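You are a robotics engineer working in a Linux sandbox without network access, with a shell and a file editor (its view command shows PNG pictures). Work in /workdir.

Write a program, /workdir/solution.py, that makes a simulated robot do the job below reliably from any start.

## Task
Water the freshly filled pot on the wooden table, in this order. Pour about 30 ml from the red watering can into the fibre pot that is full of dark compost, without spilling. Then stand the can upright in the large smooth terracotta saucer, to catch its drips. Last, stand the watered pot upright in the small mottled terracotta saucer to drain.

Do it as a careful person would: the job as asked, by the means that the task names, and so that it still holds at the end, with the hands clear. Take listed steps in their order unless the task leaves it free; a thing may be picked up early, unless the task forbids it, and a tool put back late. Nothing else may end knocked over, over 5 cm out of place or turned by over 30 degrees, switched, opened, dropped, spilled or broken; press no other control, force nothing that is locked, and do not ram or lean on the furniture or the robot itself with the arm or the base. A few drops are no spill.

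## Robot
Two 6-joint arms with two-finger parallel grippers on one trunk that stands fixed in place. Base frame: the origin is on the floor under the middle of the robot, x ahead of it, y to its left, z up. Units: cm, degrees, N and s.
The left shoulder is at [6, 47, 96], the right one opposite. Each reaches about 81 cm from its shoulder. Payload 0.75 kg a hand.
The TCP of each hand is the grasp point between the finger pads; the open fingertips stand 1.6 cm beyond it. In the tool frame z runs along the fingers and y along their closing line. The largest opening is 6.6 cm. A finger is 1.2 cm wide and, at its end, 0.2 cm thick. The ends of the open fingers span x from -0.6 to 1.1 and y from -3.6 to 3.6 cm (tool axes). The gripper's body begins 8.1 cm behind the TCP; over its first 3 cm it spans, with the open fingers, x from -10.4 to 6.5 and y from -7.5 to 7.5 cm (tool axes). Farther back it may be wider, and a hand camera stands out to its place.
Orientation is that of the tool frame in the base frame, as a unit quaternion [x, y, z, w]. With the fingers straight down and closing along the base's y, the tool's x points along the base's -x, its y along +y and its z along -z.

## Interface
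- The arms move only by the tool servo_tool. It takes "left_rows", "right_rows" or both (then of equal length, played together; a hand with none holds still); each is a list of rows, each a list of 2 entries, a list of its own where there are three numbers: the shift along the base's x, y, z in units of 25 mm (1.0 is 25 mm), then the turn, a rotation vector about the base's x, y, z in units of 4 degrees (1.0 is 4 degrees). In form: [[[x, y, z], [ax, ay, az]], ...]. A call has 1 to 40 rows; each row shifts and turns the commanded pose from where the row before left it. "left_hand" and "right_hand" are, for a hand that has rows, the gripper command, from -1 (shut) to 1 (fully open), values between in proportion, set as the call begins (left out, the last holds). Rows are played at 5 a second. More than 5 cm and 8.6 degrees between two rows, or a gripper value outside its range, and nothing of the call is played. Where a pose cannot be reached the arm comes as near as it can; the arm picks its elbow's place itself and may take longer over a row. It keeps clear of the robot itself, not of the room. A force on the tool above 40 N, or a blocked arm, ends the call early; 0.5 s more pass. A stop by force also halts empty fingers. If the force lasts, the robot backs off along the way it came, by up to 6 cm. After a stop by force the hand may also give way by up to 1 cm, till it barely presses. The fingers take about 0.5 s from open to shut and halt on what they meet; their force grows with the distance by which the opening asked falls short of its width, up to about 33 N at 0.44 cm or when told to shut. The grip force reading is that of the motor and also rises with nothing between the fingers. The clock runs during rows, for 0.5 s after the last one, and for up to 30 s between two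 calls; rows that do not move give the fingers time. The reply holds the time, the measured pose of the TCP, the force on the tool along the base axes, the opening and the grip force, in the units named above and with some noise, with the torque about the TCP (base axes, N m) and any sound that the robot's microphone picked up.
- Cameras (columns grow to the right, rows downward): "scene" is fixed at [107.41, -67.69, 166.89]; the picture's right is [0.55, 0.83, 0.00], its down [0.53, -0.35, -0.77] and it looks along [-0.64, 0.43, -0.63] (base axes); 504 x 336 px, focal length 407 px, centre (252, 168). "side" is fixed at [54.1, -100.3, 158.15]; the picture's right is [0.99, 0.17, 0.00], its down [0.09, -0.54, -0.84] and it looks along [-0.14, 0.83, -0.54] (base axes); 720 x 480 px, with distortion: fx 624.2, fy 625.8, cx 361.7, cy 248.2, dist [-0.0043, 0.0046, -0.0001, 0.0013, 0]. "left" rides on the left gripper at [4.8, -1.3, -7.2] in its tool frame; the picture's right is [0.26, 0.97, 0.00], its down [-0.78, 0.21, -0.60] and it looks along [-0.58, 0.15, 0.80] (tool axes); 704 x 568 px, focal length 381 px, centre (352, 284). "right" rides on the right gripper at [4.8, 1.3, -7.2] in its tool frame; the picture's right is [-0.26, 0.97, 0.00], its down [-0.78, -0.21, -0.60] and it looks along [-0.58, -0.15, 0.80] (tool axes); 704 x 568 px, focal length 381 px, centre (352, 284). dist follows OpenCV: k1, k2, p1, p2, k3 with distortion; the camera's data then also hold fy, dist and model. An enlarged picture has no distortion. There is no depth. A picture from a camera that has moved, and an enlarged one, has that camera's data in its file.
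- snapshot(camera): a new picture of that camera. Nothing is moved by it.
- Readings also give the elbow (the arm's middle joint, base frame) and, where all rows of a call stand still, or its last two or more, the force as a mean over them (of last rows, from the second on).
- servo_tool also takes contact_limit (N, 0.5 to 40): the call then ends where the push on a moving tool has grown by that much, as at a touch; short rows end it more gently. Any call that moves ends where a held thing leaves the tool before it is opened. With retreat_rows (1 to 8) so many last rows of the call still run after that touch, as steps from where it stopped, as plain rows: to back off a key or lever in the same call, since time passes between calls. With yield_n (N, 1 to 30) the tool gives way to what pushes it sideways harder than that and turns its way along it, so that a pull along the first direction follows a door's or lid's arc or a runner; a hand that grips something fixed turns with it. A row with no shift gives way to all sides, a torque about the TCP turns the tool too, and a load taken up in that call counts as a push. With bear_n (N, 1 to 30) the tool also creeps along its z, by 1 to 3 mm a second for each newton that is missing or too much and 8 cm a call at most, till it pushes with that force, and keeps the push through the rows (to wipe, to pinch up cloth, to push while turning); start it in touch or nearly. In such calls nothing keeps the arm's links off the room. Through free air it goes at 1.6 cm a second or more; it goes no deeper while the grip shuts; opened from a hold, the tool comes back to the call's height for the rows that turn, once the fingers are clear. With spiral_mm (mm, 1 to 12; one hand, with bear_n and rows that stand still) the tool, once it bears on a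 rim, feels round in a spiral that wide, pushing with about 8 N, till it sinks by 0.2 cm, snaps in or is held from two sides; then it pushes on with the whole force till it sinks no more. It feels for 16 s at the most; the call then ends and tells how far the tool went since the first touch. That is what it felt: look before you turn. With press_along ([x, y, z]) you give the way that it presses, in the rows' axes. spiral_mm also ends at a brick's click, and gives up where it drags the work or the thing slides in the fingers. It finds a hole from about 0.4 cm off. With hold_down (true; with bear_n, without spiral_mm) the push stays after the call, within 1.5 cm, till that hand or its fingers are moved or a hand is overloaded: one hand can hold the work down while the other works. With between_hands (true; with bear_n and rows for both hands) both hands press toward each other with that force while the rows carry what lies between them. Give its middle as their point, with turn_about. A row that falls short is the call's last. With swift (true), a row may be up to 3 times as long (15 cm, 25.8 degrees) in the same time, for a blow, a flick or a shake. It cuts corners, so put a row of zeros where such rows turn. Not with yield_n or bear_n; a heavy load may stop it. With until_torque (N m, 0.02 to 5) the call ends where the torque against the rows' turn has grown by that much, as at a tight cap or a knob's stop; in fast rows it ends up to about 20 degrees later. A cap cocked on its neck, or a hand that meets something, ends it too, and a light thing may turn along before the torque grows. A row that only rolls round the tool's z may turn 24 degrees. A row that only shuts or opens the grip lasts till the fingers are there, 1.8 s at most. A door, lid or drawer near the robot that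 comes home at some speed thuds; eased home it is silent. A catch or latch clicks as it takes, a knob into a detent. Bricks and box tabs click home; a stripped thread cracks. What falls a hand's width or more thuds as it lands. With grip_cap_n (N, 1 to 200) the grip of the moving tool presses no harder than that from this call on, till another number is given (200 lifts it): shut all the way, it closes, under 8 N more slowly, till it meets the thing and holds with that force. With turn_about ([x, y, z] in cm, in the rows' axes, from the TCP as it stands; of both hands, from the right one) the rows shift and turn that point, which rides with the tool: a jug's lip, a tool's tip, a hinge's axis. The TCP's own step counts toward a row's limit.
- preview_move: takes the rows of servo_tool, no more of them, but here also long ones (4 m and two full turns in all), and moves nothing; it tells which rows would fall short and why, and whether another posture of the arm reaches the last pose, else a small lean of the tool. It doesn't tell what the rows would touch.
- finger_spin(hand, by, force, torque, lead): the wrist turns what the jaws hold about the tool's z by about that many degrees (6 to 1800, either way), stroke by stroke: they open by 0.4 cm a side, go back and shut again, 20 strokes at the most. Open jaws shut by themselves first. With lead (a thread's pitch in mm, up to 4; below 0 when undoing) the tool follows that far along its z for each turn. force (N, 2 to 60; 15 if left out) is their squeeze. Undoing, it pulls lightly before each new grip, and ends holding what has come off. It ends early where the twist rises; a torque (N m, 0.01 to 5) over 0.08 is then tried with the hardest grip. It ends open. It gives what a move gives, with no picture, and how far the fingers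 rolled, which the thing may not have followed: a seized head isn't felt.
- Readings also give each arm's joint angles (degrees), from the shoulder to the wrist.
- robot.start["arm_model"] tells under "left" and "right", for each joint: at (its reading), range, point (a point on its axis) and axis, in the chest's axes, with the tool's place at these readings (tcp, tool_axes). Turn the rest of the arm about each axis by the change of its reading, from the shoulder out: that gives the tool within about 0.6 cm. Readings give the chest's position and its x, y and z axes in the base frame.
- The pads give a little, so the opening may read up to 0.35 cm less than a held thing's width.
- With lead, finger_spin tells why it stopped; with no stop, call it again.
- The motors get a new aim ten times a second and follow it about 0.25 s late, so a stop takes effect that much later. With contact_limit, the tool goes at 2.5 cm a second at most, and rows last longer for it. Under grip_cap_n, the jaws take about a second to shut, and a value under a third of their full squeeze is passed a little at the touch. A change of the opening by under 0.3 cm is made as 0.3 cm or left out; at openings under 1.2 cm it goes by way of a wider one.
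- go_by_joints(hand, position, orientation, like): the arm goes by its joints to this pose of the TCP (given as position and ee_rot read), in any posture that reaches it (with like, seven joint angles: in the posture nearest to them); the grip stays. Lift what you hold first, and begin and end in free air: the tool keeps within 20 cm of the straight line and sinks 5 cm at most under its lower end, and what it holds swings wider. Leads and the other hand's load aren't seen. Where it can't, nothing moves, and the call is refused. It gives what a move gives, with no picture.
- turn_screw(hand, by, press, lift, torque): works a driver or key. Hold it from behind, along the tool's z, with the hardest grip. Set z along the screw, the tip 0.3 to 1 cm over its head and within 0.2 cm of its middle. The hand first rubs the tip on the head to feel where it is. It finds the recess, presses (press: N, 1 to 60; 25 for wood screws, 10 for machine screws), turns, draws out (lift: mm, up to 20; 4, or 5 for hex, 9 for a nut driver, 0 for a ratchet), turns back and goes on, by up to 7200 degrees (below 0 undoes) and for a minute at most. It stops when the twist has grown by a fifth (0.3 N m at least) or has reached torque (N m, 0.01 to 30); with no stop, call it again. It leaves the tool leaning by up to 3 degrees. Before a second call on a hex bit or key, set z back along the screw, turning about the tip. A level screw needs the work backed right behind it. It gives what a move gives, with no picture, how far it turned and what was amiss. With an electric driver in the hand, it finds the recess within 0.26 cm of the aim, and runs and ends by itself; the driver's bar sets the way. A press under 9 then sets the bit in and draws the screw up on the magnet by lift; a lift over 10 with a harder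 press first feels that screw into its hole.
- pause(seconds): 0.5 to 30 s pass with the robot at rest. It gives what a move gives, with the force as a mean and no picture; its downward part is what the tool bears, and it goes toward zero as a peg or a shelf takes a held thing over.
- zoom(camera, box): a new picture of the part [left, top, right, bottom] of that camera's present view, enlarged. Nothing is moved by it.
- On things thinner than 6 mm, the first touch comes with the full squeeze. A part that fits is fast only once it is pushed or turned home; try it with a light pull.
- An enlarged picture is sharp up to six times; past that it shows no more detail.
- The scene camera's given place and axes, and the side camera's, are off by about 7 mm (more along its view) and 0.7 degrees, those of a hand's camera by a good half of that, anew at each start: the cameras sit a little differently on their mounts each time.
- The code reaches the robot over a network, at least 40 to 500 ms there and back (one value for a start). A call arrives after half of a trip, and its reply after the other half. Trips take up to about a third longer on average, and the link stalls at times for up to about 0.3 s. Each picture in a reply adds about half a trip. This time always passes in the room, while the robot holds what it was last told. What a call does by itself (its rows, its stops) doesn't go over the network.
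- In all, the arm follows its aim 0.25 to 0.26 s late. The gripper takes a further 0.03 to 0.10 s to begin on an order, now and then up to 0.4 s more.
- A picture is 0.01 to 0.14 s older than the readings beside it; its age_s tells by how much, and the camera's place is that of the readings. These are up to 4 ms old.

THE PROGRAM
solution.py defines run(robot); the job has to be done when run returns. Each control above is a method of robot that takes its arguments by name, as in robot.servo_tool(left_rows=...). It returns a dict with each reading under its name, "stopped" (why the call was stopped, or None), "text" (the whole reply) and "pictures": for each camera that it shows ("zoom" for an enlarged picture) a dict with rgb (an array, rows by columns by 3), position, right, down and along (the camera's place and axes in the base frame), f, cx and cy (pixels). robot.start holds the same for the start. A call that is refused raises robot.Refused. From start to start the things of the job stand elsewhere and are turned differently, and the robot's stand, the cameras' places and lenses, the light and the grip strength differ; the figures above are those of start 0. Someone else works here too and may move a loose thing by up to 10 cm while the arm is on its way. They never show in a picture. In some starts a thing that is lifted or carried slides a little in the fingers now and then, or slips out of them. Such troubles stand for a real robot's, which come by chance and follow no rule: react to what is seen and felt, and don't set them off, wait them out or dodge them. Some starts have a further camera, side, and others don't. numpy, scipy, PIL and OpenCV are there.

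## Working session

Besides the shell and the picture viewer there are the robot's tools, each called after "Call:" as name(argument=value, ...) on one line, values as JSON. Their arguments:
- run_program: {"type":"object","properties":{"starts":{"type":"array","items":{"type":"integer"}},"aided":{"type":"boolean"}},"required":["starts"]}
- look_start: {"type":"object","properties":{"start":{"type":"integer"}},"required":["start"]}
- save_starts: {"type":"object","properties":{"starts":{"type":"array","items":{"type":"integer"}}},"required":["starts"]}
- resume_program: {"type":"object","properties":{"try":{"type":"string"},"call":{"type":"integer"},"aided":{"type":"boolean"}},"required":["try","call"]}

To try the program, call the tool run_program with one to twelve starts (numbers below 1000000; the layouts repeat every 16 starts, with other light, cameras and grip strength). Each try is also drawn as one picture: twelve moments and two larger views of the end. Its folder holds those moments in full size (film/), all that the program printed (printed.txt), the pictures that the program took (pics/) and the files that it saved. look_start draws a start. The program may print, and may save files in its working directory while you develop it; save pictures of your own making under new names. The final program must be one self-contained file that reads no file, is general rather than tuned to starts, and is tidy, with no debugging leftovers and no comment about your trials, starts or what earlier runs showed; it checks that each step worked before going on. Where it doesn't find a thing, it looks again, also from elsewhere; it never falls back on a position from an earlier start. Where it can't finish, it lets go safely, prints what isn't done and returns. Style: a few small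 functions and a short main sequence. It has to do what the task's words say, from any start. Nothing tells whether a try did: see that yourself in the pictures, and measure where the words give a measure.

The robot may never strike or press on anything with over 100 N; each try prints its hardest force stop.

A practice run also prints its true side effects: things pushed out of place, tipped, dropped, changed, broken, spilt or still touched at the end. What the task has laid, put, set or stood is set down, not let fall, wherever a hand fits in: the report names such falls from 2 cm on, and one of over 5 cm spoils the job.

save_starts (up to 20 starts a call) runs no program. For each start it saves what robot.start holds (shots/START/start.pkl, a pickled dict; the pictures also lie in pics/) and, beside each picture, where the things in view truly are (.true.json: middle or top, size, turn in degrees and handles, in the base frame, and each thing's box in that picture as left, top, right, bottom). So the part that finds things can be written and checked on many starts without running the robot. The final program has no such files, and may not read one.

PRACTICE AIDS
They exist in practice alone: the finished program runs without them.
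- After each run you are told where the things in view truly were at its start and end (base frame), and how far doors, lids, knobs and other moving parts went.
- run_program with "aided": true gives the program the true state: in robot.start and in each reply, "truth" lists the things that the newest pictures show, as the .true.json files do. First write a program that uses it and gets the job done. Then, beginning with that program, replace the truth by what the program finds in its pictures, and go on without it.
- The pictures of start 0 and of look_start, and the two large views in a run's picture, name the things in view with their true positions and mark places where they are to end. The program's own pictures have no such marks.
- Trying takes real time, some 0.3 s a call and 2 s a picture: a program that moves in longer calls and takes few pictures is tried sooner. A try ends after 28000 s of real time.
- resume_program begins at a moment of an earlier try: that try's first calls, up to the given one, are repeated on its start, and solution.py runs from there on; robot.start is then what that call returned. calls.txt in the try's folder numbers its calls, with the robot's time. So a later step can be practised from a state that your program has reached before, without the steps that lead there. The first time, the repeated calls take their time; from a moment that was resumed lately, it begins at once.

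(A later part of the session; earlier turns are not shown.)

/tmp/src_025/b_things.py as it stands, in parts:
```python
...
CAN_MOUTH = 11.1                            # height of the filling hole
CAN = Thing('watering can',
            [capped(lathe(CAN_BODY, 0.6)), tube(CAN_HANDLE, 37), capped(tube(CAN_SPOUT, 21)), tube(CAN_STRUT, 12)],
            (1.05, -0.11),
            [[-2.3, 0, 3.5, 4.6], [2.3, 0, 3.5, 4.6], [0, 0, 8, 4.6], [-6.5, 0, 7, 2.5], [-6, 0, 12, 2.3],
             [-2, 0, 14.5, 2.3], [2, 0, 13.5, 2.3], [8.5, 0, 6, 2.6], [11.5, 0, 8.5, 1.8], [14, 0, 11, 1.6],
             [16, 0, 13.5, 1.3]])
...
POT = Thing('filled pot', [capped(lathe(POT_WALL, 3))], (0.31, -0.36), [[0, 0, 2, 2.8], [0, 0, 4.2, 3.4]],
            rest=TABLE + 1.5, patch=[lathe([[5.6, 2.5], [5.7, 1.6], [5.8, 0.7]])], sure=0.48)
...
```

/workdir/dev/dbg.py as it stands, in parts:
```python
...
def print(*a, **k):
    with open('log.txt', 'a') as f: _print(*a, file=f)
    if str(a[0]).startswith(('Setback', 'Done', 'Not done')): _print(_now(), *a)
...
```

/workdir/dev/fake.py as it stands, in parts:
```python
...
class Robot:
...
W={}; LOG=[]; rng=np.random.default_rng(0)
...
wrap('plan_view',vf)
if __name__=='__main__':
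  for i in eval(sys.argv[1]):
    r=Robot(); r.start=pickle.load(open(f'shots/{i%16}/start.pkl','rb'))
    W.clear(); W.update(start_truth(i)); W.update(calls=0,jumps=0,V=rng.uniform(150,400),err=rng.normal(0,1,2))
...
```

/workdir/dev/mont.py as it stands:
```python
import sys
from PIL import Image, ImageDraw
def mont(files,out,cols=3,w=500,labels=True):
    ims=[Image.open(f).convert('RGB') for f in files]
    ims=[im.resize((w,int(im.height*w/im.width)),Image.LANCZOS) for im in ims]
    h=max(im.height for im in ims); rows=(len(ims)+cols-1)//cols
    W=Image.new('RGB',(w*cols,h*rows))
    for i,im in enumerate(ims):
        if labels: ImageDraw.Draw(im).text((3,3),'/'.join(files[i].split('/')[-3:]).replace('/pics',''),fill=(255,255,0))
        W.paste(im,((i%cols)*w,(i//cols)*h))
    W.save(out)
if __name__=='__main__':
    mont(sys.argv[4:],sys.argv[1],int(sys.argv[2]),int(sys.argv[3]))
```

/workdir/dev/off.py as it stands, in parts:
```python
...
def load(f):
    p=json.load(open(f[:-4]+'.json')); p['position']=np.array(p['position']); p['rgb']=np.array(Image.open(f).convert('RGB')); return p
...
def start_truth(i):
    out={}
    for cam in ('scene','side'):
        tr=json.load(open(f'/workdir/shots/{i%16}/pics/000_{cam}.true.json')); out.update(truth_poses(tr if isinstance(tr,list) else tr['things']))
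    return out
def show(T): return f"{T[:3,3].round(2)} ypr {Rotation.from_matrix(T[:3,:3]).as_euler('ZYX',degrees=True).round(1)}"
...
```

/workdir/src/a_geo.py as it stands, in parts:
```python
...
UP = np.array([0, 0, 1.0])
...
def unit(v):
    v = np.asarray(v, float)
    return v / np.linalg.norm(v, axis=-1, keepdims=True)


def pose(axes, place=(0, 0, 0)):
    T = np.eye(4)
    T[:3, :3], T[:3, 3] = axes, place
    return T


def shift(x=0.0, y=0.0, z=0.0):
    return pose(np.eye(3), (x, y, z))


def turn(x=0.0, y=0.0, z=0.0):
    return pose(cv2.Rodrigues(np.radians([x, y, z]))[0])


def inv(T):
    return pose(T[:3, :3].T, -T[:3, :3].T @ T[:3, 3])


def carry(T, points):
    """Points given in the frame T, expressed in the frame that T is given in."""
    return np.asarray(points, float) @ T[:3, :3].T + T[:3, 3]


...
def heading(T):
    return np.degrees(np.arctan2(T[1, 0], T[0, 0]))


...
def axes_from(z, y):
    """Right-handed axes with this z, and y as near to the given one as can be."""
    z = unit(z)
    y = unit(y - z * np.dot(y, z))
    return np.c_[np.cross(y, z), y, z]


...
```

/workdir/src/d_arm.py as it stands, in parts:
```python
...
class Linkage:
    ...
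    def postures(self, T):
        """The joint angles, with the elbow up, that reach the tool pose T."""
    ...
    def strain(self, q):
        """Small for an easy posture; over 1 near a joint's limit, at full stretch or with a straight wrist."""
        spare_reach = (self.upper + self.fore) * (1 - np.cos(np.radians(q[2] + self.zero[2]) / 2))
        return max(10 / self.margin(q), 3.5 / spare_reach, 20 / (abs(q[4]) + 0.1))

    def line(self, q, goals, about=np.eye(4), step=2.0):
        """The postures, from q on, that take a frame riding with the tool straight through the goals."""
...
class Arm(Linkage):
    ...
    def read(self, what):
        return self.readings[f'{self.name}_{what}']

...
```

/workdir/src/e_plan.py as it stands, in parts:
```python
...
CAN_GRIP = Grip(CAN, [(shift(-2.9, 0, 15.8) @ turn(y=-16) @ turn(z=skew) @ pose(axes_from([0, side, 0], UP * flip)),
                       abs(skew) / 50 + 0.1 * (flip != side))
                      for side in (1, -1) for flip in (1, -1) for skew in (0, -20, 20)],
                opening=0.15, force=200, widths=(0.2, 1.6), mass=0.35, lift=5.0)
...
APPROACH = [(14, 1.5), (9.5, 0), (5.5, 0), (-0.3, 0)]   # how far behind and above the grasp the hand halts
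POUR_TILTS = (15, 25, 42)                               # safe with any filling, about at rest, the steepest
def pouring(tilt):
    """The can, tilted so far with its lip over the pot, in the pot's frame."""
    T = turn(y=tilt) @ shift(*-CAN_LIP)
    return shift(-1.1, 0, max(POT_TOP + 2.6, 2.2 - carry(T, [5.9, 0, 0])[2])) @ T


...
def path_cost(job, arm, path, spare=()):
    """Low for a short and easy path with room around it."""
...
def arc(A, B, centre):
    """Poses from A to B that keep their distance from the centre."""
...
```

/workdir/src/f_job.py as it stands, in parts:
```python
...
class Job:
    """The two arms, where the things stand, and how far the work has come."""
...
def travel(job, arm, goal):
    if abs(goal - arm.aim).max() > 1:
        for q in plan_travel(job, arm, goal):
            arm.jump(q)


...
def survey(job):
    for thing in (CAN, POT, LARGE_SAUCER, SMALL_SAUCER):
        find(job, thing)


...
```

View /workdir/runs/027_start105/film.png

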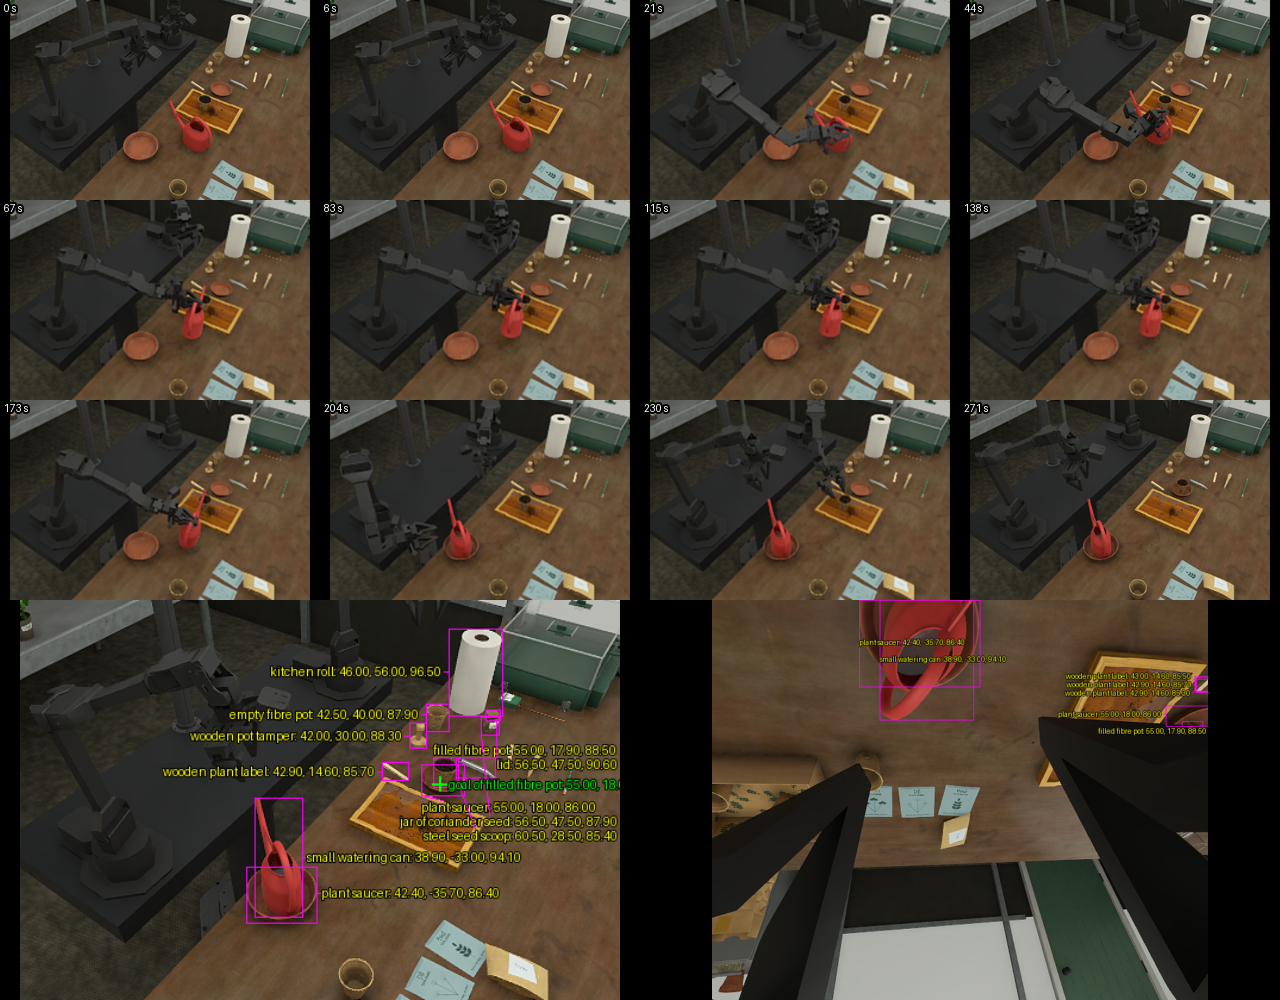

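```bash
cd /workdir && python3 dev/mont.py my/a.png 3 620 runs/027_start105/v03{6,7}.jpg runs/027_start105/v04{0,2,8}.jpg runs/027_start105/v064.jpg; cut -c1-200 runs/027_start121/log.txt | head -120
```

```text
   0.0 find watering can [ 60.33 -20.6 ] 167 [0.96, 0.39, 0.41, 0.98, 0.49, 0.97, 1.0, 0.99]
   0.0 find filled pot [53.24 -0.19] 0 [0.88, 0.34, 0.41, 0.98, 0.26, 0.0, 0.88, 0.91]
   0.0 find large saucer [ 41.28 -35.69] 0 [0.94, 0.36, 0.91, 0.25, 0.82, 0.73]
   0.0 find small saucer [54.44 17.45] 0 [0.95, 0.34, 0.86, 0.3, 0.85, 0.83]
   0.0 find watering can [ 60.33 -20.61] 167 [0.96, 0.43, 0.96, 0.98, 0.49, 0.97, 0.99, 1.0]
   7.5 plan_grasp [-2.9  0.  15.8] ypr [-180.   16.  -90.] q [ -8.  38.  79. -88. -86. -11.]
  15.8   see#24 waterin [ 55.17 -18.52  83.75] ypr [173.1  -2.4   1.3] [0.0, 0.89] off 5.7 d 19 L
  18.6   see#25 waterin [ 55.72 -18.72  83.97] ypr [171.2  -1.8   2.5] [0.93] off 0.6 d 13 T
  21.6   see#26 waterin [ 56.02 -18.88  84.13] ypr [171.2  -1.5   3.3] [0.95] off 0.4 d 9 T
  26.2   see#27 waterin [ 56.39 -18.98  84.3 ] ypr [172.4  -1.9   3.2] [0.92] off 0.4 d 5 T
  29.7   see#28 waterin [ 56.57 -19.11  84.24] ypr [171.6  -1.    3.2] [0.95] off 0.2 d 5 T
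  37.6 pick width 0.7 force 32.9 tool in thing [-3.1  -0.37 16.02] ypr [-179.2   15.6  -89.5] bias [ 0.    0.   -0.76] ypr [ 0.  -1.   3.2] mount [0. 0. 0.] 0.60
  37.6 find filled pot [54.92 -0.45] 0 [0.91, 0.32, 0.27, 0.98, 0.3, 0.14, 0.9, 0.86]
  50.9 watch [ -56.   27.   48.   10.   47. -150.] eye [ 8. 15. 29.]
  50.9   see#33 waterin [ 63.91 -21.83  92.24] ypr [107.9   7.5   0.6] [0.37, 0.66, 0.09, 0.35, 0.36, 0.12, 0.4, 0.11, 0.73, 0.31, 0.35, 0.27, 0.63, 0.15] off 2.2 d 41 L
  50.9   see#34 waterin [ 61.81 -21.19  91.16] ypr [106.2   8.1   3.4] [0.98, 0.98] off 1.5 d 83 L
  50.9   see#35 waterin [ 63.16 -21.83  91.05] ypr [106.8   8.2   2.8] [0.34, 0.99] off 2.1 d 113 L
  50.9 vertical [-0.14  0.05  0.99] by arm [-0.25 -0.01  0.97]
  50.9   see#33 filled  [54.03 -0.16 88.56] ypr [-0.5 -3.   1. ] [0.28, 0.76] off 3.7 d 37 L
  54.7 bring err [ 0.08 -0.01 -0.02  0.22 -0.07 -0.09] width 0.68
  54.7   see#36 waterin [ 59.57 -20.11  93.3 ] ypr [105.9  14.   -3.1] [0.94] off 1.0 d 38 T
  54.7   see#36 filled  [54.06 -0.17 88.54] ypr [-1. -3.  1.] [0.8] off 0.0 d 37 T
  56.2 bring err [-0.05  0.16 -0.15  0.38 -0.15 -0.36] width 0.68
  56.2   see#37 waterin [ 60.09 -20.47  91.68] ypr [104.9  14.7  -2.8] [0.96] off 0.4 d 40 T
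  56.2   see#37 filled  [54.04 -0.14 88.57] ypr [-1.3 -2.9  1.2] [0.77] off 0.0 d 37 T
  57.6 bring err [ 0.06  0.18  0.05  0.46 -0.08 -0.27] width 0.68
  57.6   see#38 waterin [ 59.66 -20.23  92.04] ypr [104.5  13.7  -2.8] [0.91] off 0.1 d 39 T
  57.6   see#38 filled  [54.08 -0.17 88.51] ypr [-2.  -3.2  0.9] [0.8] off 0.1 d 37 T
  59.3   see#39 waterin [ 59.65 -20.19  92.34] ypr [104.8  13.6  -3. ] [0.23, 0.87] off 1.8 d 41 L
  59.3   see#40 waterin [ 58.17 -19.9   90.49] ypr [105.2  13.9   0.7] [0.88, 0.87] off 1.6 d 86 L
  59.3   see#41 waterin [ 59.37 -20.62  90.05] ypr [105.7  14.3  -0.2] [0.24, 0.97] off 2.4 d 116 L
  59.3 vertical [-0.24  0.    0.97] by arm [-0.35 -0.07  0.93]
  59.3   see#39 filled  [54.12 -0.17 88.64] ypr [-0.6 -3.1  0.6] [0.31, 0.86] off 2.8 d 39 L
  59.3 water_volume V 251.3 tilt 14.1 lat 29 fwd 27 n 42/42 x -4.6..-1.2 slope -0.0
  65.7 bring err [-0.22 -0.17 -0.38  0.17  0.81 -0.18] width 0.68
  65.7   see#42 waterin [ 59.7  -21.75  93.31] ypr [104.2  24.4  -3. ] [0.87] off 0.3 d 41 T
  65.7   see#42 filled  [54.2  -0.17 88.53] ypr [-1.6 -3.5  0.4] [0.84] off 0.1 d 39 T
  65.7   see#43 waterin [ 59.68 -21.76  93.32] ypr [104.2  24.4  -2.9] [0.87] off 0.0 d 41 T
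  65.7   see#43 filled  [54.18 -0.18 88.6 ] ypr [-2.5 -3.7  0.5] [0.83] off 0.1 d 39 T
  65.7 water_volume V 261.4 tilt 25.0 lat 27 fwd 15 n 48/51 x -3.5..0.1 slope -0.5
  65.7   see#44 waterin [ 59.67 -21.76  93.31] ypr [104.2  24.4  -2.9] [0.9] off 0.0 d 41 T
  65.7   see#44 filled  [54.19 -0.19 88.57] ypr [-3.5 -3.6  0.4] [0.87] off 0.0 d 39 T
  65.7 water_volume V 261.2 tilt 24.9 lat 27 fwd 15 n 48/50 x -3.5..0.2 slope -1.3
  65.7 steady_volume 261.3 lip [-1.05  0.14 10.39]
  72.4 burst rest 24.9 tilt 33.4 s 1.77 poured~ 13.0
  72.4   see#45 waterin [ 59.92 -22.08  92.33] ypr [103.2  25.   -3.4] [0.75, 0.75, 0.75, 0.21, 0.2, 0.81] off 0.4 d 42 T
  72.4   see#45 filled  [54.14 -0.2  88.68] ypr [-4.5 -3.9  0.7] [0.76] off 0.1 d 39 T
  72.4 water_volume V 281.7 tilt 25.6 lat 27 fwd 13 n 48/50 x -3.5..0.3 slope -2.4
  72.4   see#46 waterin [ 60.06 -22.24  92.13] ypr [105.1  24.1  -1.6] [0.72, 0.72, 0.73, 0.31, 0.0, 0.55, 0.29, 0.71, 0.69, 0.57, 0.73] off 0.3 d 42 T
  72.4   see#46 filled  [54.14 -0.19 88.66] ypr [-5.4 -3.8  0.8] [0.8] off 0.0 d 39 T
  72.4 water_volume V 272.3 tilt 24.6 lat 28 fwd 16 n 46/48 x -3.5..0.1 slope -1.5
  72.4   see#47 waterin [ 59.74 -21.99  92.66] ypr [104.5  24.2  -2.5] [0.75, 0.75, 0.75, 0.0, 0.2, 0.85] off 0.7 d 42 T
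  72.4   see#47 filled  [54.15 -0.19 88.61] ypr [-6.3 -3.7  0.9] [0.82] off 0.0 d 39 T
  72.4 water_volume V 260.2 tilt 24.7 lat 27 fwd 15 n 46/48 x -3.4..0.1 slope -0.3
  72.4   see#48 waterin [ 59.74 -22.    92.64] ypr [104.4  24.2  -2.5] [0.84] off 0.0 d 42 T
  72.4   see#48 filled  [54.14 -0.19 88.62] ypr [-7.2 -3.3  0.8] [0.85] off 0.0 d 39 T
  72.4 water_volume V 261.9 tilt 24.7 lat 27 fwd 15 n 44/47 x -3.4..-0.0 slope -0.9
  72.4   see#49 waterin [ 59.75 -22.03  92.61] ypr [104.3  24.3  -2.6] [0.86] off 0.0 d 42 T
  72.4   see#49 filled  [54.14 -0.18 88.58] ypr [-7.9 -3.1  0.8] [0.83] off 0.0 d 40 T
  72.4 water_volume V 263.4 tilt 24.8 lat 27 fwd 15 n 44/47 x -3.4..0.1 slope -1.4
  72.4 steady_volume 263.4 lip [-1.36  0.1   9.72]
  80.6 burst rest 24.9 tilt 34.2 s 1.77 poured~ 10.9
  80.6   see#50 waterin [ 60.45 -22.57  91.25] ypr [104.1  26.   -0.5] [0.78, 0.78, 0.77] off 1.7 d 43 T
  80.6   see#50 filled  [54.09 -0.18 88.67] ypr [-8.7 -3.3  0.8] [0.81] off 0.1 d 40 T
  80.6 water_volume V 309.2 tilt 26.7 lat 29 fwd 12 n 48/57 x -3.6..0.2 slope -4.2
  80.6   see#51 waterin [ 60.47 -22.57  91.22] ypr [104.1  25.9  -0.5] [0.74] off 0.0 d 43 T
  80.6   see#51 filled  [54.07 -0.18 88.73] ypr [-9.5 -3.3  0.9] [0.78] off 0.1 d 40 T
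  80.6 water_volume V 309.9 tilt 26.6 lat 29 fwd 12 n 48/57 x -3.6..0.1 slope -4.7
  80.6 steady_volume 309.5 lip [-1.95 -1.01  7.54]
  85.0 bring err [-0.04  0.18  0.18  0.54 -0.08  0.05] width 0.68
  85.0   see#52 waterin [ 58.64 -21.12  95.12] ypr [102.2  23.2  -5.9] [0.86, 0.86, 0.86] off 1.3 d 39 T
  85.0   see#52 filled  [54.12 -0.17 88.68] ypr [-10.1  -3.1   1.1] [0.81] off 0.1 d 40 T
  86.7 bring err [ 0.18  0.13  0.04  0.08 -0.41  0.25] width 0.68
  86.7   see#53 waterin [ 59.72 -21.77  94.04] ypr [103.   24.5  -3.8] [0.84] off 0.1 d 41 T
  86.7   see#53 filled  [54.11 -0.19 88.76] ypr [-10.9  -3.3   1.1] [0.83] off 0.1 d 40 T
  88.1 bring err [ 0.07  0.13 -0.03 -0.07  0.    0.21] width 0.68
  88.1   see#54 waterin [ 59.65 -21.86  93.09] ypr [102.9  24.9  -3.6] [0.82] off 0.2 d 42 T
  88.1   see#54 filled  [54.09 -0.22 88.76] ypr [-12.   -3.6   0.9] [0.8] off 0.0 d 40 T
  94.0 burst rest 24.9 tilt 33.5 s 1.77 poured~ -35.3
  94.0   see#55 waterin [ 59.4  -21.67  93.32] ypr [103.5  23.4  -3.6] [0.85] off 0.1 d 41 T
  94.0   see#55 filled  [54.13 -0.22 88.72] ypr [-12.9  -3.5   1. ] [0.8] off 0.1 d 40 T
  94.0 water_volume V 287.8 tilt 24.0 lat 26 fwd 16 n 52/60 x -4.2..-0.3 slope -2.5
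  94.0   see#56 waterin [ 59.41 -21.69  93.31] ypr [103.5  23.5  -3.6] [0.83] off 0.0 d 41 T
  94.0   see#56 filled  [54.16 -0.22 88.65] ypr [-14.   -3.3   0.9] [0.83] off 0.1 d 40 T
  94.0 water_volume V 286.0 tilt 24.1 lat 26 fwd 16 n 56/62 x -4.2..-0.1 slope -3.2
  94.0   see#57 waterin [ 59.41 -21.71  93.31] ypr [103.4  23.6  -3.5] [0.84] off 0.0 d 41 T
  94.0   see#57 filled  [54.16 -0.22 88.65] ypr [-15.   -3.3   1.1] [0.83] off 0.0 d 40 T
  94.0 water_volume V 287.0 tilt 24.2 lat 26 fwd 16 n 56/62 x -4.2..-0.1 slope -2.8
  94.0 steady_volume 287.0 lip [-0.99  0.21 10.59]
  99.6 burst rest 24.9 tilt 34.3 s 0.85 poured~ -12.7
  99.6   see#58 waterin [ 59.7  -21.65  93.37] ypr [103.2  24.2  -5.5] [0.84] off 0.1 d 42 T
  99.6   see#58 filled  [54.12 -0.18 88.69] ypr [-15.9  -3.    1.1] [0.82] off 0.1 d 40 T
  99.6 water_volume V 288.3 tilt 24.9 lat 24 fwd 15 n 48/58 x -4.0..-0.5 slope -2.3
  99.6   see#59 waterin [ 59.69 -21.66  93.36] ypr [103.2  24.2  -5.5] [0.85] off 0.0 d 42 T
  99.6   see#59 filled  [54.11 -0.18 88.71] ypr [-16.6  -3.    1.2] [0.82] off 0.0 d 40 T
  99.6 water_volume V 288.3 tilt 24.9 lat 24 fwd 14 n 48/58 x -4.0..-0.5 slope -2.1
  99.6 steady_volume 288.3 lip [-0.99  0.28 10.33]
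 104.8 burst rest 24.9 tilt 35.1 s 0.85 poured~ -14.0
 104.8   see#60 waterin [ 59.79 -21.32  93.37] ypr [104.7  23.4  -3.7] [0.83] off 0.4 d 42 T
 104.8   see#60 filled  [54.1  -0.18 88.77] ypr [-17.5  -3.1   1.3] [0.78] off 0.1 d 40 T
 104.8 water_volume V 282.3 tilt 23.9 lat 26 fwd 16 n 47/49 x -3.8..-0.3 slope -2.2
 104.8   see#61 waterin [ 59.78 -21.33  93.38] ypr [104.7  23.3  -3.6] [0.82] off 0.0 d 42 T
 104.8   see#61 filled  [54.11 -0.15 88.74] ypr [-18.1  -2.9   1.5] [0.79] off 0.0 d 40 T
 104.8 water_volume V 281.6 tilt 23.8 lat 26 fwd 16 n 47/49 x -3.8..-0.3 slope -1.5
 104.8 steady_volume 281.9 lip [-0.83  0.23 10.67]
 108.4 bring err [-0.22 -0.04 -0.14  0.06  0.43  0.06] width 0.59
 108.4   see#62 waterin [ 59.75 -21.5   93.42] ypr [106.5  23.   -2.5] [0.85] off 0.4 d 42 T
 108.4   see#62 filled  [54.17 -0.2  88.69] ypr [-19.2  -3.2   1.1] [0.81] off 0.1 d 40 T
 110.6 bring err [-0.01 -0.2   0.12 -0.25  0.   -0.16] width 0.59
 110.6   see#63 waterin [ 60.6  -21.81  93.36] ypr [105.8  24.8  -3.5] [0.86] off 0.1 d 42 T
 110.6   see#63 filled  [54.13 -0.18 88.73] ypr [-20.1  -3.1   1.4] [0.78] off 0.1 d 40 T
 117.0 burst rest 24.9 tilt 35.3 s 2.15 poured~ -7.7
 117.0   see#64 waterin [ 61.46 -22.23  91.5 ] ypr [106.3  25.4  -2. ] [0.7, 0.7, 0.69, 0.28, 0.0, 0.55, 0.0, 0.59, 0.69, 0.58, 0.68, 0.69, 0.45, 0.66, 0.72] off 2.1 d 44 T
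 117.0   see#64 filled  [54.19 -0.13 88.57] ypr [-21.   -3.1   1.5] [0.82] off 0.2 d 40 T
 117.0 water_volume V 294.6 tilt 25.8 lat 27 fwd 14 n 41/50 x -3.6..-0.2 slope -6.2
 117.0   see#65 waterin [ 61.45 -22.13  91.51] ypr [107.1  24.6  -1.8] [0.71] off 0.1 d 44 T
 117.0   see#65 filled  [54.18 -0.17 88.6 ] ypr [-22.2  -3.    1.2] [0.84] off 0.0 d 40 T
 117.0 water_volume V 287.4 tilt 25.0 lat 27 fwd 15 n 42/52 x -3.8..-0.2 slope -5.9
 117.0   see#66 waterin [ 61.45 -22.15  91.52] ypr [107.   24.7  -1.8] [0.71] off 0.0 d 44 T
 117.0   see#66 filled  [54.17 -0.15 88.58] ypr [-23.2  -2.8   1.3] [0.82] off 0.0 d 40 T
```

View /workdir/my/a.png

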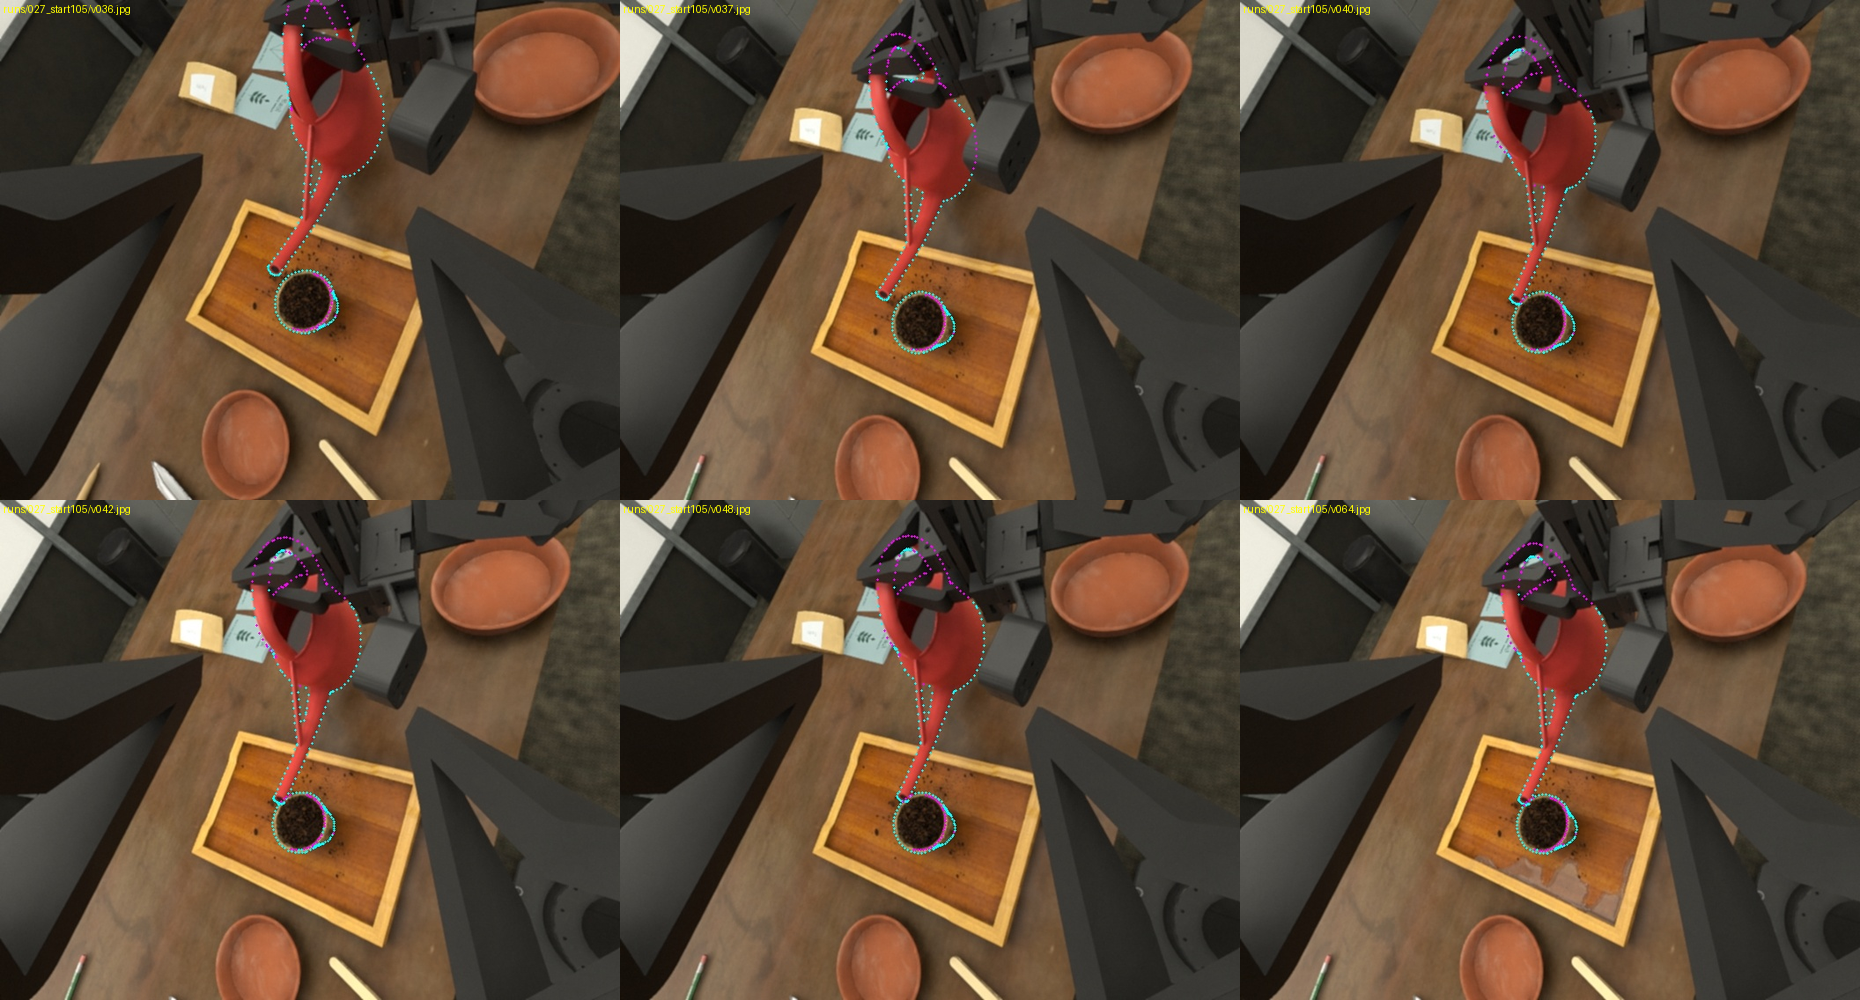

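```bash
cd /workdir && cat > dev/pours.py <<'EOF'
import re,sys,glob,numpy as np
for r in sorted(sum((glob.glob('runs/'+p) for p in sys.argv[1:]),[]),key=lambda r:(int(r.split('start')[1])%16,r)):
    try: L=open(r+'/log.txt').read().split('\n')
    except OSError: continue
    g=next((l for l in L if 'plan_grasp' in l),''); w=next((l for l in L if ' watch ' in l),'')
    V=[(float(m[1]),float(m[2]),float(m[3])) for l in L for m in [re.search(r'V (\S+) tilt (\S+).*slope (\S+)',l)] if m]
    S=[float(m[1]) for l in L for m in [re.search(r'steady_volume (\S+) lip',l)] if m]
    B=[m[1] for l in L for m in [re.search(r'burst rest \S+ tilt (\S+)',l)] if m]
    i=[k for k,l in enumerate(L) if 'steady_volume' in l and 'lip' in l]
    if not i: continue
    c=[(max(eval(m[1])),int(m[2])) for l in L[i[0]:i[-1]] for m in [re.search(r'waterin.*\] (\[.*\]) off \S+ d (\d+)',l)] if m]
    print('%2d'%(int(r.split('start')[1])%16),r[5:].replace('_start',' ').ljust(8),re.search(r'ypr \[(.*?)\]',g)[1].ljust(18),re.search(r'watch (\[.*?\])',w)[1].ljust(38),re.search(r'eye (.*)',w)[1].ljust(17),'sc %.2f d %d'%tuple(np.mean(c,0)),'V0 %.0f'%V[0][0],'S',np.round(S[:6]).astype(int),'sl %.1f'%np.median([v[2] for v in V]),B[:3])
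EOF
python3 dev/pours.py '024*' '025*' '027*'
```

```text
 0 025 112  -180.   16.  -90.  [ -41.   18.   49.  -13.   63. -114.]  [ 5. 18. 34.]     sc 0.91 d 46 V0 264 S [258 249 238 237 230 230] sl -1.4 ['33.5', '33.8', '34.2']
 0 027 112  -180.   16.  -90.  [ -37.   15.   67.  -25.   45. -110.]  [ 8. 15. 29.]     sc 0.92 d 48 V0 267 S [281 286 268 270 270 267] sl -1.5 ['32.7', '33.2', '34.0']
 1 025 113    0. -16. -90.     [-19.  28.  45. -59. 112. -51.]        [ 2. 13. 27.]     sc 0.99 d 36 V0 263 S [262 262 254 246 236 233] sl 0.4 ['33.4', '34.3', '34.5']
 2 025 114    0. -16.  90.     [ -51.   14.   69.   -9.   40. -129.]  [ 8. 15. 29.]     sc 0.92 d 41 V0 254 S [261 257 249 237 228] sl 0.2 ['33.4', '34.4', '34.7']
 3 025 115    0. -16. -90.     [-31.  16.  57. -11.  68. 165.]        [ 1. 14. 26.]     sc 0.98 d 38 V0 263 S [264 263 257 249 242 234] sl 0.1 ['33.3', '34.2', '34.4']
 4 024 100    0. -16. -90.     [-36.  11.  65.  -8.  65. 160.]        [ 1. 13. 26.]     sc 0.97 d 38 V0 264 S [266 265 258 252 245 237] sl 0.2 ['33.3', '34.2', '34.4']
 4 025 116    0. -16. -90.     [-36.  23.  42.   0.  91. 138.]        [ 3. 14. 27.]     sc 0.99 d 40 V0 259 S [261 256 256 244 231] sl 0.9 ['33.4', '33.6', '34.5']
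 4 027 116    0. -16. -90.     [-35.   8.  69.  -8.  64. 162.]        [ 1. 14. 26.]     sc 0.99 d 38 V0 258 S [259 256 249 237 230] sl 0.7 ['33.5', '34.5', '34.7']
 5 024 101    0. -16. -90.     [-35.  20.  46.  -1.  89. 140.]        [ 3. 14. 27.]     sc 0.98 d 40 V0 263 S [265 265 260 254 245 239] sl 0.4 ['33.3', '34.2', '34.3']
 5 025 117    0. -16. -90.     [-34.  15.  60.  -9.  67. 163.]        [ 1. 13. 26.]     sc 0.96 d 38 V0 260 S [262 260 252 240 232] sl 0.9 ['33.4', '34.3', '34.6']
 6 024 102    0. -16. -90.     [ -28.   28.   39.  -37.   82. -167.]  [ 4. 15. 28.]     sc 0.91 d 40 V0 268 S [265 262 255 244 234] sl 0.5 ['33.3', '34.3', '34.5']
 6 025 118    0. -16. -90.     [ -26.   29.   40.  -40.   82. -154.]  [ 3. 15. 27.]     sc 0.96 d 38 V0 264 S [263 262 256 246 234] sl 0.2 ['33.3', '34.2', '34.4']
 6 027 118    0. -16. -90.     [-36.  24.  49. -11.  67. 156.]        [ 1. 14. 24.]     sc 0.95 d 37 V0 264 S [266 266 262 254 242 237] sl 0.0 ['33.3', '34.1', '35.1']
 7 024 103    0. -16. -90.     [-37.  18.  47.   7.  95. 121.]        [ 3. 15. 27.]     sc 0.97 d 39 V0 262 S [262 262 256 247 238 231] sl 0.6 ['33.4', '34.3', '34.5']
 7 025 119    0. -16. -90.     [-14.  23.  60. -56.  98. -65.]        [ 2. 13. 24.]     sc 0.95 d 35 V0 265 S [266 266 260 251 240 237] sl 0.7 ['33.2', '34.1', '34.3']
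 8 024 104  180.  16.  90.     [-17.  28.  48. -57. 115. -47.]        [-1. 13. 24.]     sc 0.96 d 33 V0 263 S [264 264 258 248 237 235] sl 0.0 ['33.3', '34.2', '34.4']
 8 025 104    0. -16. -90.     [-19.  30.  43. -59. 112. -52.]        [ 3. 13. 27.]     sc 0.98 d 36 V0 262 S [264 264 259 252 244 236] sl 0.0 ['33.3', '34.2', '34.3']
 8 027 120  180.  16.  90.     [-21.  11.  61. 157. -81.   1.]        [ 5. 15. 28.]     sc 0.97 d 39 V0 266 S [269 269 265 259 258 245] sl 0.1 ['33.1', '34.0', '34.2']
 9 025 105  -180.   16.  -90.  [ -23.   33.   41.  -52.   55. -128.]  [ 10. -15.  32.]  sc 0.93 d 46 V0 269 S [266 262 255 245 233] sl 0.8 ['33.2', '34.2', '34.5']
 9 027 105  -180.   16.  -90.  [ -55.   20.   59.   10.   43. -150.]  [ 8. 15. 29.]     sc 0.84 d 42 V0 255 S [283 284 285 284 285 281] sl -2.2 ['32.6', '33.5', '34.3']
 9 027 121  -180.   16.  -90.  [ -56.   27.   48.   10.   47. -150.]  [ 8. 15. 29.]     sc 0.83 d 50 V0 251 S [261 263 310 287 288 282] sl -2.8 ['33.4', '34.2', '33.5']
10 024 106    0. -16. -90.     [-31.  16.  58. -11.  68. 166.]        [ 1. 14. 26.]     sc 0.98 d 38 V0 262 S [264 263 259 250 236] sl 0.3 ['33.3', '34.2', '35.2']
10 027 122    0. -16. -90.     [-36.  22.  49.  -8.  71. 160.]        [ 1. 14. 26.]     sc 0.97 d 38 V0 267 S [269 271 269 262 251 240] sl 0.1 ['33.1', '34.0', '34.9']
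11 025 107  -180.   16.  -90.  [-41.  -4.  92. -34.  42. -99.]        [ 8. 15. 29.]     sc 0.92 d 42 V0 263 S [262 260 256 246 234] sl -0.1 ['33.4', '34.3', '35.3']
11 027 123  -180.   16.  -90.  [-41.  -3.  91. -34.  42. -99.]        [ 8. 15. 29.]     sc 0.90 d 41 V0 259 S [262 259 252 240 234 232] sl -0.1 ['33.4', '34.3', '34.6']
12 024 108    0. -16. -90.     [-23.  29.  50. -56.  93. -73.]        [ 3. 13. 24.]     sc 0.98 d 35 V0 263 S [265 265 260 254 247 240] sl 0.3 ['33.3', '34.2', '34.3']
12 025 108    0. -16. -90.     [-43.  22.  48.   7.  88. 120.]        [ 3. 12. 24.]     sc 0.96 d 36 V0 263 S [266 266 265 258 246 237] sl 0.3 ['33.2', '34.1', '35.0']
12 027 124    0. -16. -90.     [-22.  28.  51. -56.  93. -72.]        [ 2. 13. 24.]     sc 0.96 d 34 V0 266 S [266 266 262 262 251 244] sl 0.0 ['33.2', '34.1', '34.3']
13 024 109    0. -16. -90.     [ -22.   28.   50.  -43.   80. -102.]  [ 4. 13. 24.]     sc 0.96 d 32 V0 255 S [257 251 240 231 226] sl 1.7 ['33.6', '33.8', '34.2']
13 027 125    0. -16. -90.     [-31.  21.  52.  -6.  66. 159.]        [ 2. 15. 25.]     sc 0.96 d 35 V0 257 S [261 249 237 232] sl 2.6 ['33.4', '33.8', '34.3']
14 024 110    0. -16. -90.     [ -26.   27.   41.  -38.   82. -165.]  [ 4. 15. 28.]     sc 0.92 d 43 V0 264 S [263 263 258 248 238 233] sl 0.3 ['33.4', '34.2', '34.4']
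14 027 126    0. -16. -90.     [-39.  19.  54.  -3.  62. 155.]        [ 1. 13. 26.]     sc 0.98 d 37 V0 260 S [259 259 254 243 236 226] sl -0.1 ['33.5', '34.4', '34.5']
15 024 111   20.7 -15.   84.4  [-41.  16.  65. -37.  47. -97.]        [ 3. 15. 28.]     sc 0.89 d 41 V0 266 S [263 265 258 250 240 232] sl -0.3 ['33.4', '34.2', '34.4']
15 027 127    0. -16.  90.     [ -42.    8.   77.  -31.   44. -102.]  [ 8. 15. 29.]     sc 0.91 d 42 V0 277 S [254 244 233 223] sl 1.7 ['33.7', '34.0', '34.4']
```

```bash
cd /workdir && cat > dev/t35.py <<'EOF'
import sys; sys.argv=sys.argv[:2]
src=open('/workdir/dev/fake.py').read(); exec(src[:src.index("if __name__")])
def view_strain(job,can,side,length=27):
    w=job.left; eye=carry(can,[0,0,CAN_MOUTH]+length*unit([0.08,0.53*side,1])); c=carry(can,[5,0,7])
    best=9
    for r in range(0,360,15):
        tool=pose(axes_from(c-eye,UP),eye)@turn(z=r)@turn(x=-6)@inv(w.camera)
        for q in w.postures(tool): best=min(best,w.strain(q))
    return best
for i in eval(sys.argv[1]):
    r=Robot(); r.start=pickle.load(open(f'shots/{i%16}/start.pkl','rb'))
    W.clear(); W.update(start_truth(i)); W.update(calls=0,jumps=0,V=260,err=np.zeros(2))
    job=Job(r); survey(job); arm=job.right; travel(job,job.left,job.left.parked)
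    print('layout',i,'can',W[CAN][:2,3],'%.0f'%heading(W[CAN]),'pot',W[POT][:2,3], arm.upper,arm.fore,arm.hand)
    place=job.places[CAN]; grip=CAN_GRIP; out=[]
    for grasp,cost in grip.grasps:
        stops=[place @ shift(z=up) @ grasp @ shift(z=-back) for back, up in APPROACH]
        for q in arm.postures(stops[0]):
            try:
                path=arm.line(q,stops[1:]+[place @ shift(z=grip.lift) @ grasp]); c=cost+path_cost(job,arm,path,[CAN])+abs(q[3])/500
            except Setback: continue
            hold=inv(grasp); q1=path[-1]; row=[]; side=np.sign(grasp[1,2])
            for angle in range(-90,270,10):
                try:
                    pot = job.places[POT] @ turn(z=angle)
                    p = arm.line(q1, arc(arm.tool(q1) @ hold, pot @ shift(z=2) @ pouring(0), pot[:3, 3]), hold)
                    t = arm.line(p[-1], [pot @ pouring(tilt) for tilt in POUR_TILTS], hold)
                    row.append('%d:%.1f/%.1f'%(angle,c+path_cost(job,arm,p+t,[CAN,POT]),view_strain(job,pot@pouring(25),side)))
                except Setback: pass
            if row: out.append((c,'   side %d %s q %s  '%(side,show(grasp).split('ypr')[1],q.round())+' '.join(row)))
    for c,t in sorted(out)[:4]: print(t)
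EOF
python3 dev/t35.py "[0,9,11,2,15,3,8]"
```

```text
layout 0 can [ 65.03 -19.27] 66 pot [58.7 10.4] 30.584801781276926 29.99418943728935 19.97693419922086
   side -1  [-180.   16.  -90.] q [ 55.  33.  87. -95.  81.  47.]  80:2.5/9.0 90:1.8/9.0 100:1.7/9.0 110:2.0/9.0
   side -1  [  0. -16.  90.] q [ 55.  33.  87.  85. -81.  47.]  80:2.6/9.0 90:1.9/9.0 100:1.7/9.0 110:2.0/9.0
   side -1  [-159.3   15.   -84.4] q [  49.   22.  116.   58.  -71. -109.]  120:3.6/9.0
   side -1  [ 20.7 -15.   84.4] q [ 49.  22. 116.  58. -71.  71.]  60:3.5/9.0 70:2.1/9.0 80:1.9/9.0 90:2.2/9.0
layout 9 can [ 60.02 -19.85] 166 pot [53.7  0.4] 30.589025809920784 30.001628289144573 19.977071857507045
   side -1  [-180.   16.  -90.] q [ -8.  37.  82. -87. -84. -13.]  100:2.7/9.0 110:1.8/9.0 120:2.2/9.0 130:2.1/9.0 140:1.8/9.0
   side -1  [  0. -16.  90.] q [ -8.  37.  82.  93.  84. -13.]  130:2.2/9.0 140:1.9/9.0
   side -1  [159.3  15.  -95.6] q [ -3.  16. 110. -75. -62. -23.]  110:2.7/9.0 120:2.7/9.0 130:3.3/9.0 150:3.4/9.0
   side -1  [-20.7 -15.   95.6] q [ -3.  16. 110. 105.  62. -23.]  150:3.5/9.0
layout 11 can [ 53.42 -19.04] 77 pot [48.7 10.5] 30.586706262688697 30.00590108628634 19.978255679613273
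   side -1  [-180.   16.  -90.] q [ 67.  16. 118. -97.  83.  61.]  70:1.8/9.0 80:1.4/9.0 90:1.3/9.0 100:1.3/9.0 110:1.5/9.0 120:1.9/9.0
   side -1  [  0. -16.  90.] q [  67.   16.  118.  -97.   83. -119.]  120:2.0/9.0
   side -1  [-180.   16.  -90.] q [  67.   16.  118.   83.  -83. -119.]  120:1.9/9.0 130:2.8/9.0 140:2.9/3.7
   side -1  [  0. -16.  90.] q [ 67.  16. 118.  83. -83.  61.]  70:2.0/9.0 80:1.6/9.0 90:1.4/9.0 100:1.5/9.0 110:1.6/9.0 120:2.1/9.0 130:2.8/9.0 140:3.0/3.7
layout 2 can [ 67.28 -29.23] 95 pot [53.7  0.4] 30.586299220402587 29.991895571970772 19.967278232147716
   side -1  [-180.   16.  -90.] q [ 23.   8. 130.  24. -51. -89.]  100:2.6/9.0 110:1.7/9.0 120:2.0/9.0 130:2.1/9.0 140:2.0/9.0
   side -1  [  0. -16.  90.] q [ 23.   8. 130.  24. -51.  91.]  60:2.2/9.0 70:1.8/9.0 80:1.8/9.0 90:1.8/9.0 100:1.7/9.0 110:1.8/9.0 120:2.1/9.0 130:2.2/9.0
   side -1  [-159.3   15.   -84.4] q [  2.  15. 130. -25. -63. -61.]  100:3.3/9.0 110:3.7/9.0 120:2.3/9.0 130:2.0/9.0
   side -1  [159.3  15.  -95.6] q [  39.   14.  113.   70.  -58. -124.]  110:2.6/9.0 120:2.2/9.0 130:3.1/9.0
layout 15 can [ 64.97 -24.77] 114 pot [53.7  5.4] 30.58932656990016 30.00124830736215 19.967435989630722
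   side -1  [-180.   16.  -90.] q [ 11.   8. 131. -17. -50. -63.]  110:1.9/9.0 120:2.3/9.0 130:2.8/9.0 140:2.3/9.0
   side -1  [  0. -16.  90.] q [ 11.   8. 131. -17. -50. 117.]  60:2.6/9.0 70:1.9/9.0 80:1.8/9.0 90:1.8/9.0 100:1.8/9.0 110:1.8/9.0 120:2.3/9.0 130:2.8/9.0
   side -1  [-159.3   15.   -84.4] q [ -6.  21. 119. -53. -69. -43.]  100:3.0/9.0 120:2.8/9.0 130:2.0/9.0
   side -1  [ 20.7 -15.   84.4] q [ -6.  21. 119. -53. -69. 137.]  50:2.6/9.0 60:2.0/9.0 70:1.9/9.0 80:1.9/9.0 90:2.1/9.0 100:3.1/9.0 120:3.0/9.0 130:2.8/9.0
layout 3 can [ 62.   -20.95] -90 pot [58.7  5.4] 30.581711855290248 30.00512289593229 19.976671394404026
   side 1  [180.  16.  90.] q [ 53.  17. 116.  62. -64.  34.]  -30:3.8/9.0 -20:3.0/9.0
   side 1  [  0. -16. -90.] q [  53.   17.  116.   62.  -64. -146.]  -30:4.0/9.0 -20:2.5/9.0 -10:2.2/1.6 0:2.1/0.7 10:2.1/0.5 20:2.4/0.4
   side 1  [159.3  15.   84.4] q [ 59.  36.  90.  79. -84.  22.]  -30:3.3/9.0
   side 1  [-20.7 -15.  -84.4] q [  59.   36.   90. -101.   84.   22.]  -30:3.5/9.0
layout 8 can [ 52.   -15.95] -90 pot [48.7 10.4] 30.583436693739966 30.00441467517738 19.97695171941906
   side 1  [180.  16.  90.] q [ 71.  17. 117.  76. -76.  29.]  -40:4.0/1.6 -30:3.4/0.7 -20:2.8/0.4 -10:2.2/0.3
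   side 1  [  0. -16. -90.] q [  71.   17.  117. -104.   76.   29.]  -40:4.2/1.6 -30:3.6/0.7
   side 1  [180.  16.  90.] q [  71.   17.  117. -104.   76. -151.]  -30:3.7/0.7
   side 1  [  0. -16. -90.] q [  71.   17.  117.   76.  -76. -151.]  -30:3.8/0.7 -20:3.1/0.4 -10:2.5/0.3 0:2.3/0.3 10:2.3/0.3 20:2.2/0.3 30:2.3/0.3 40:3.0/0.3
```

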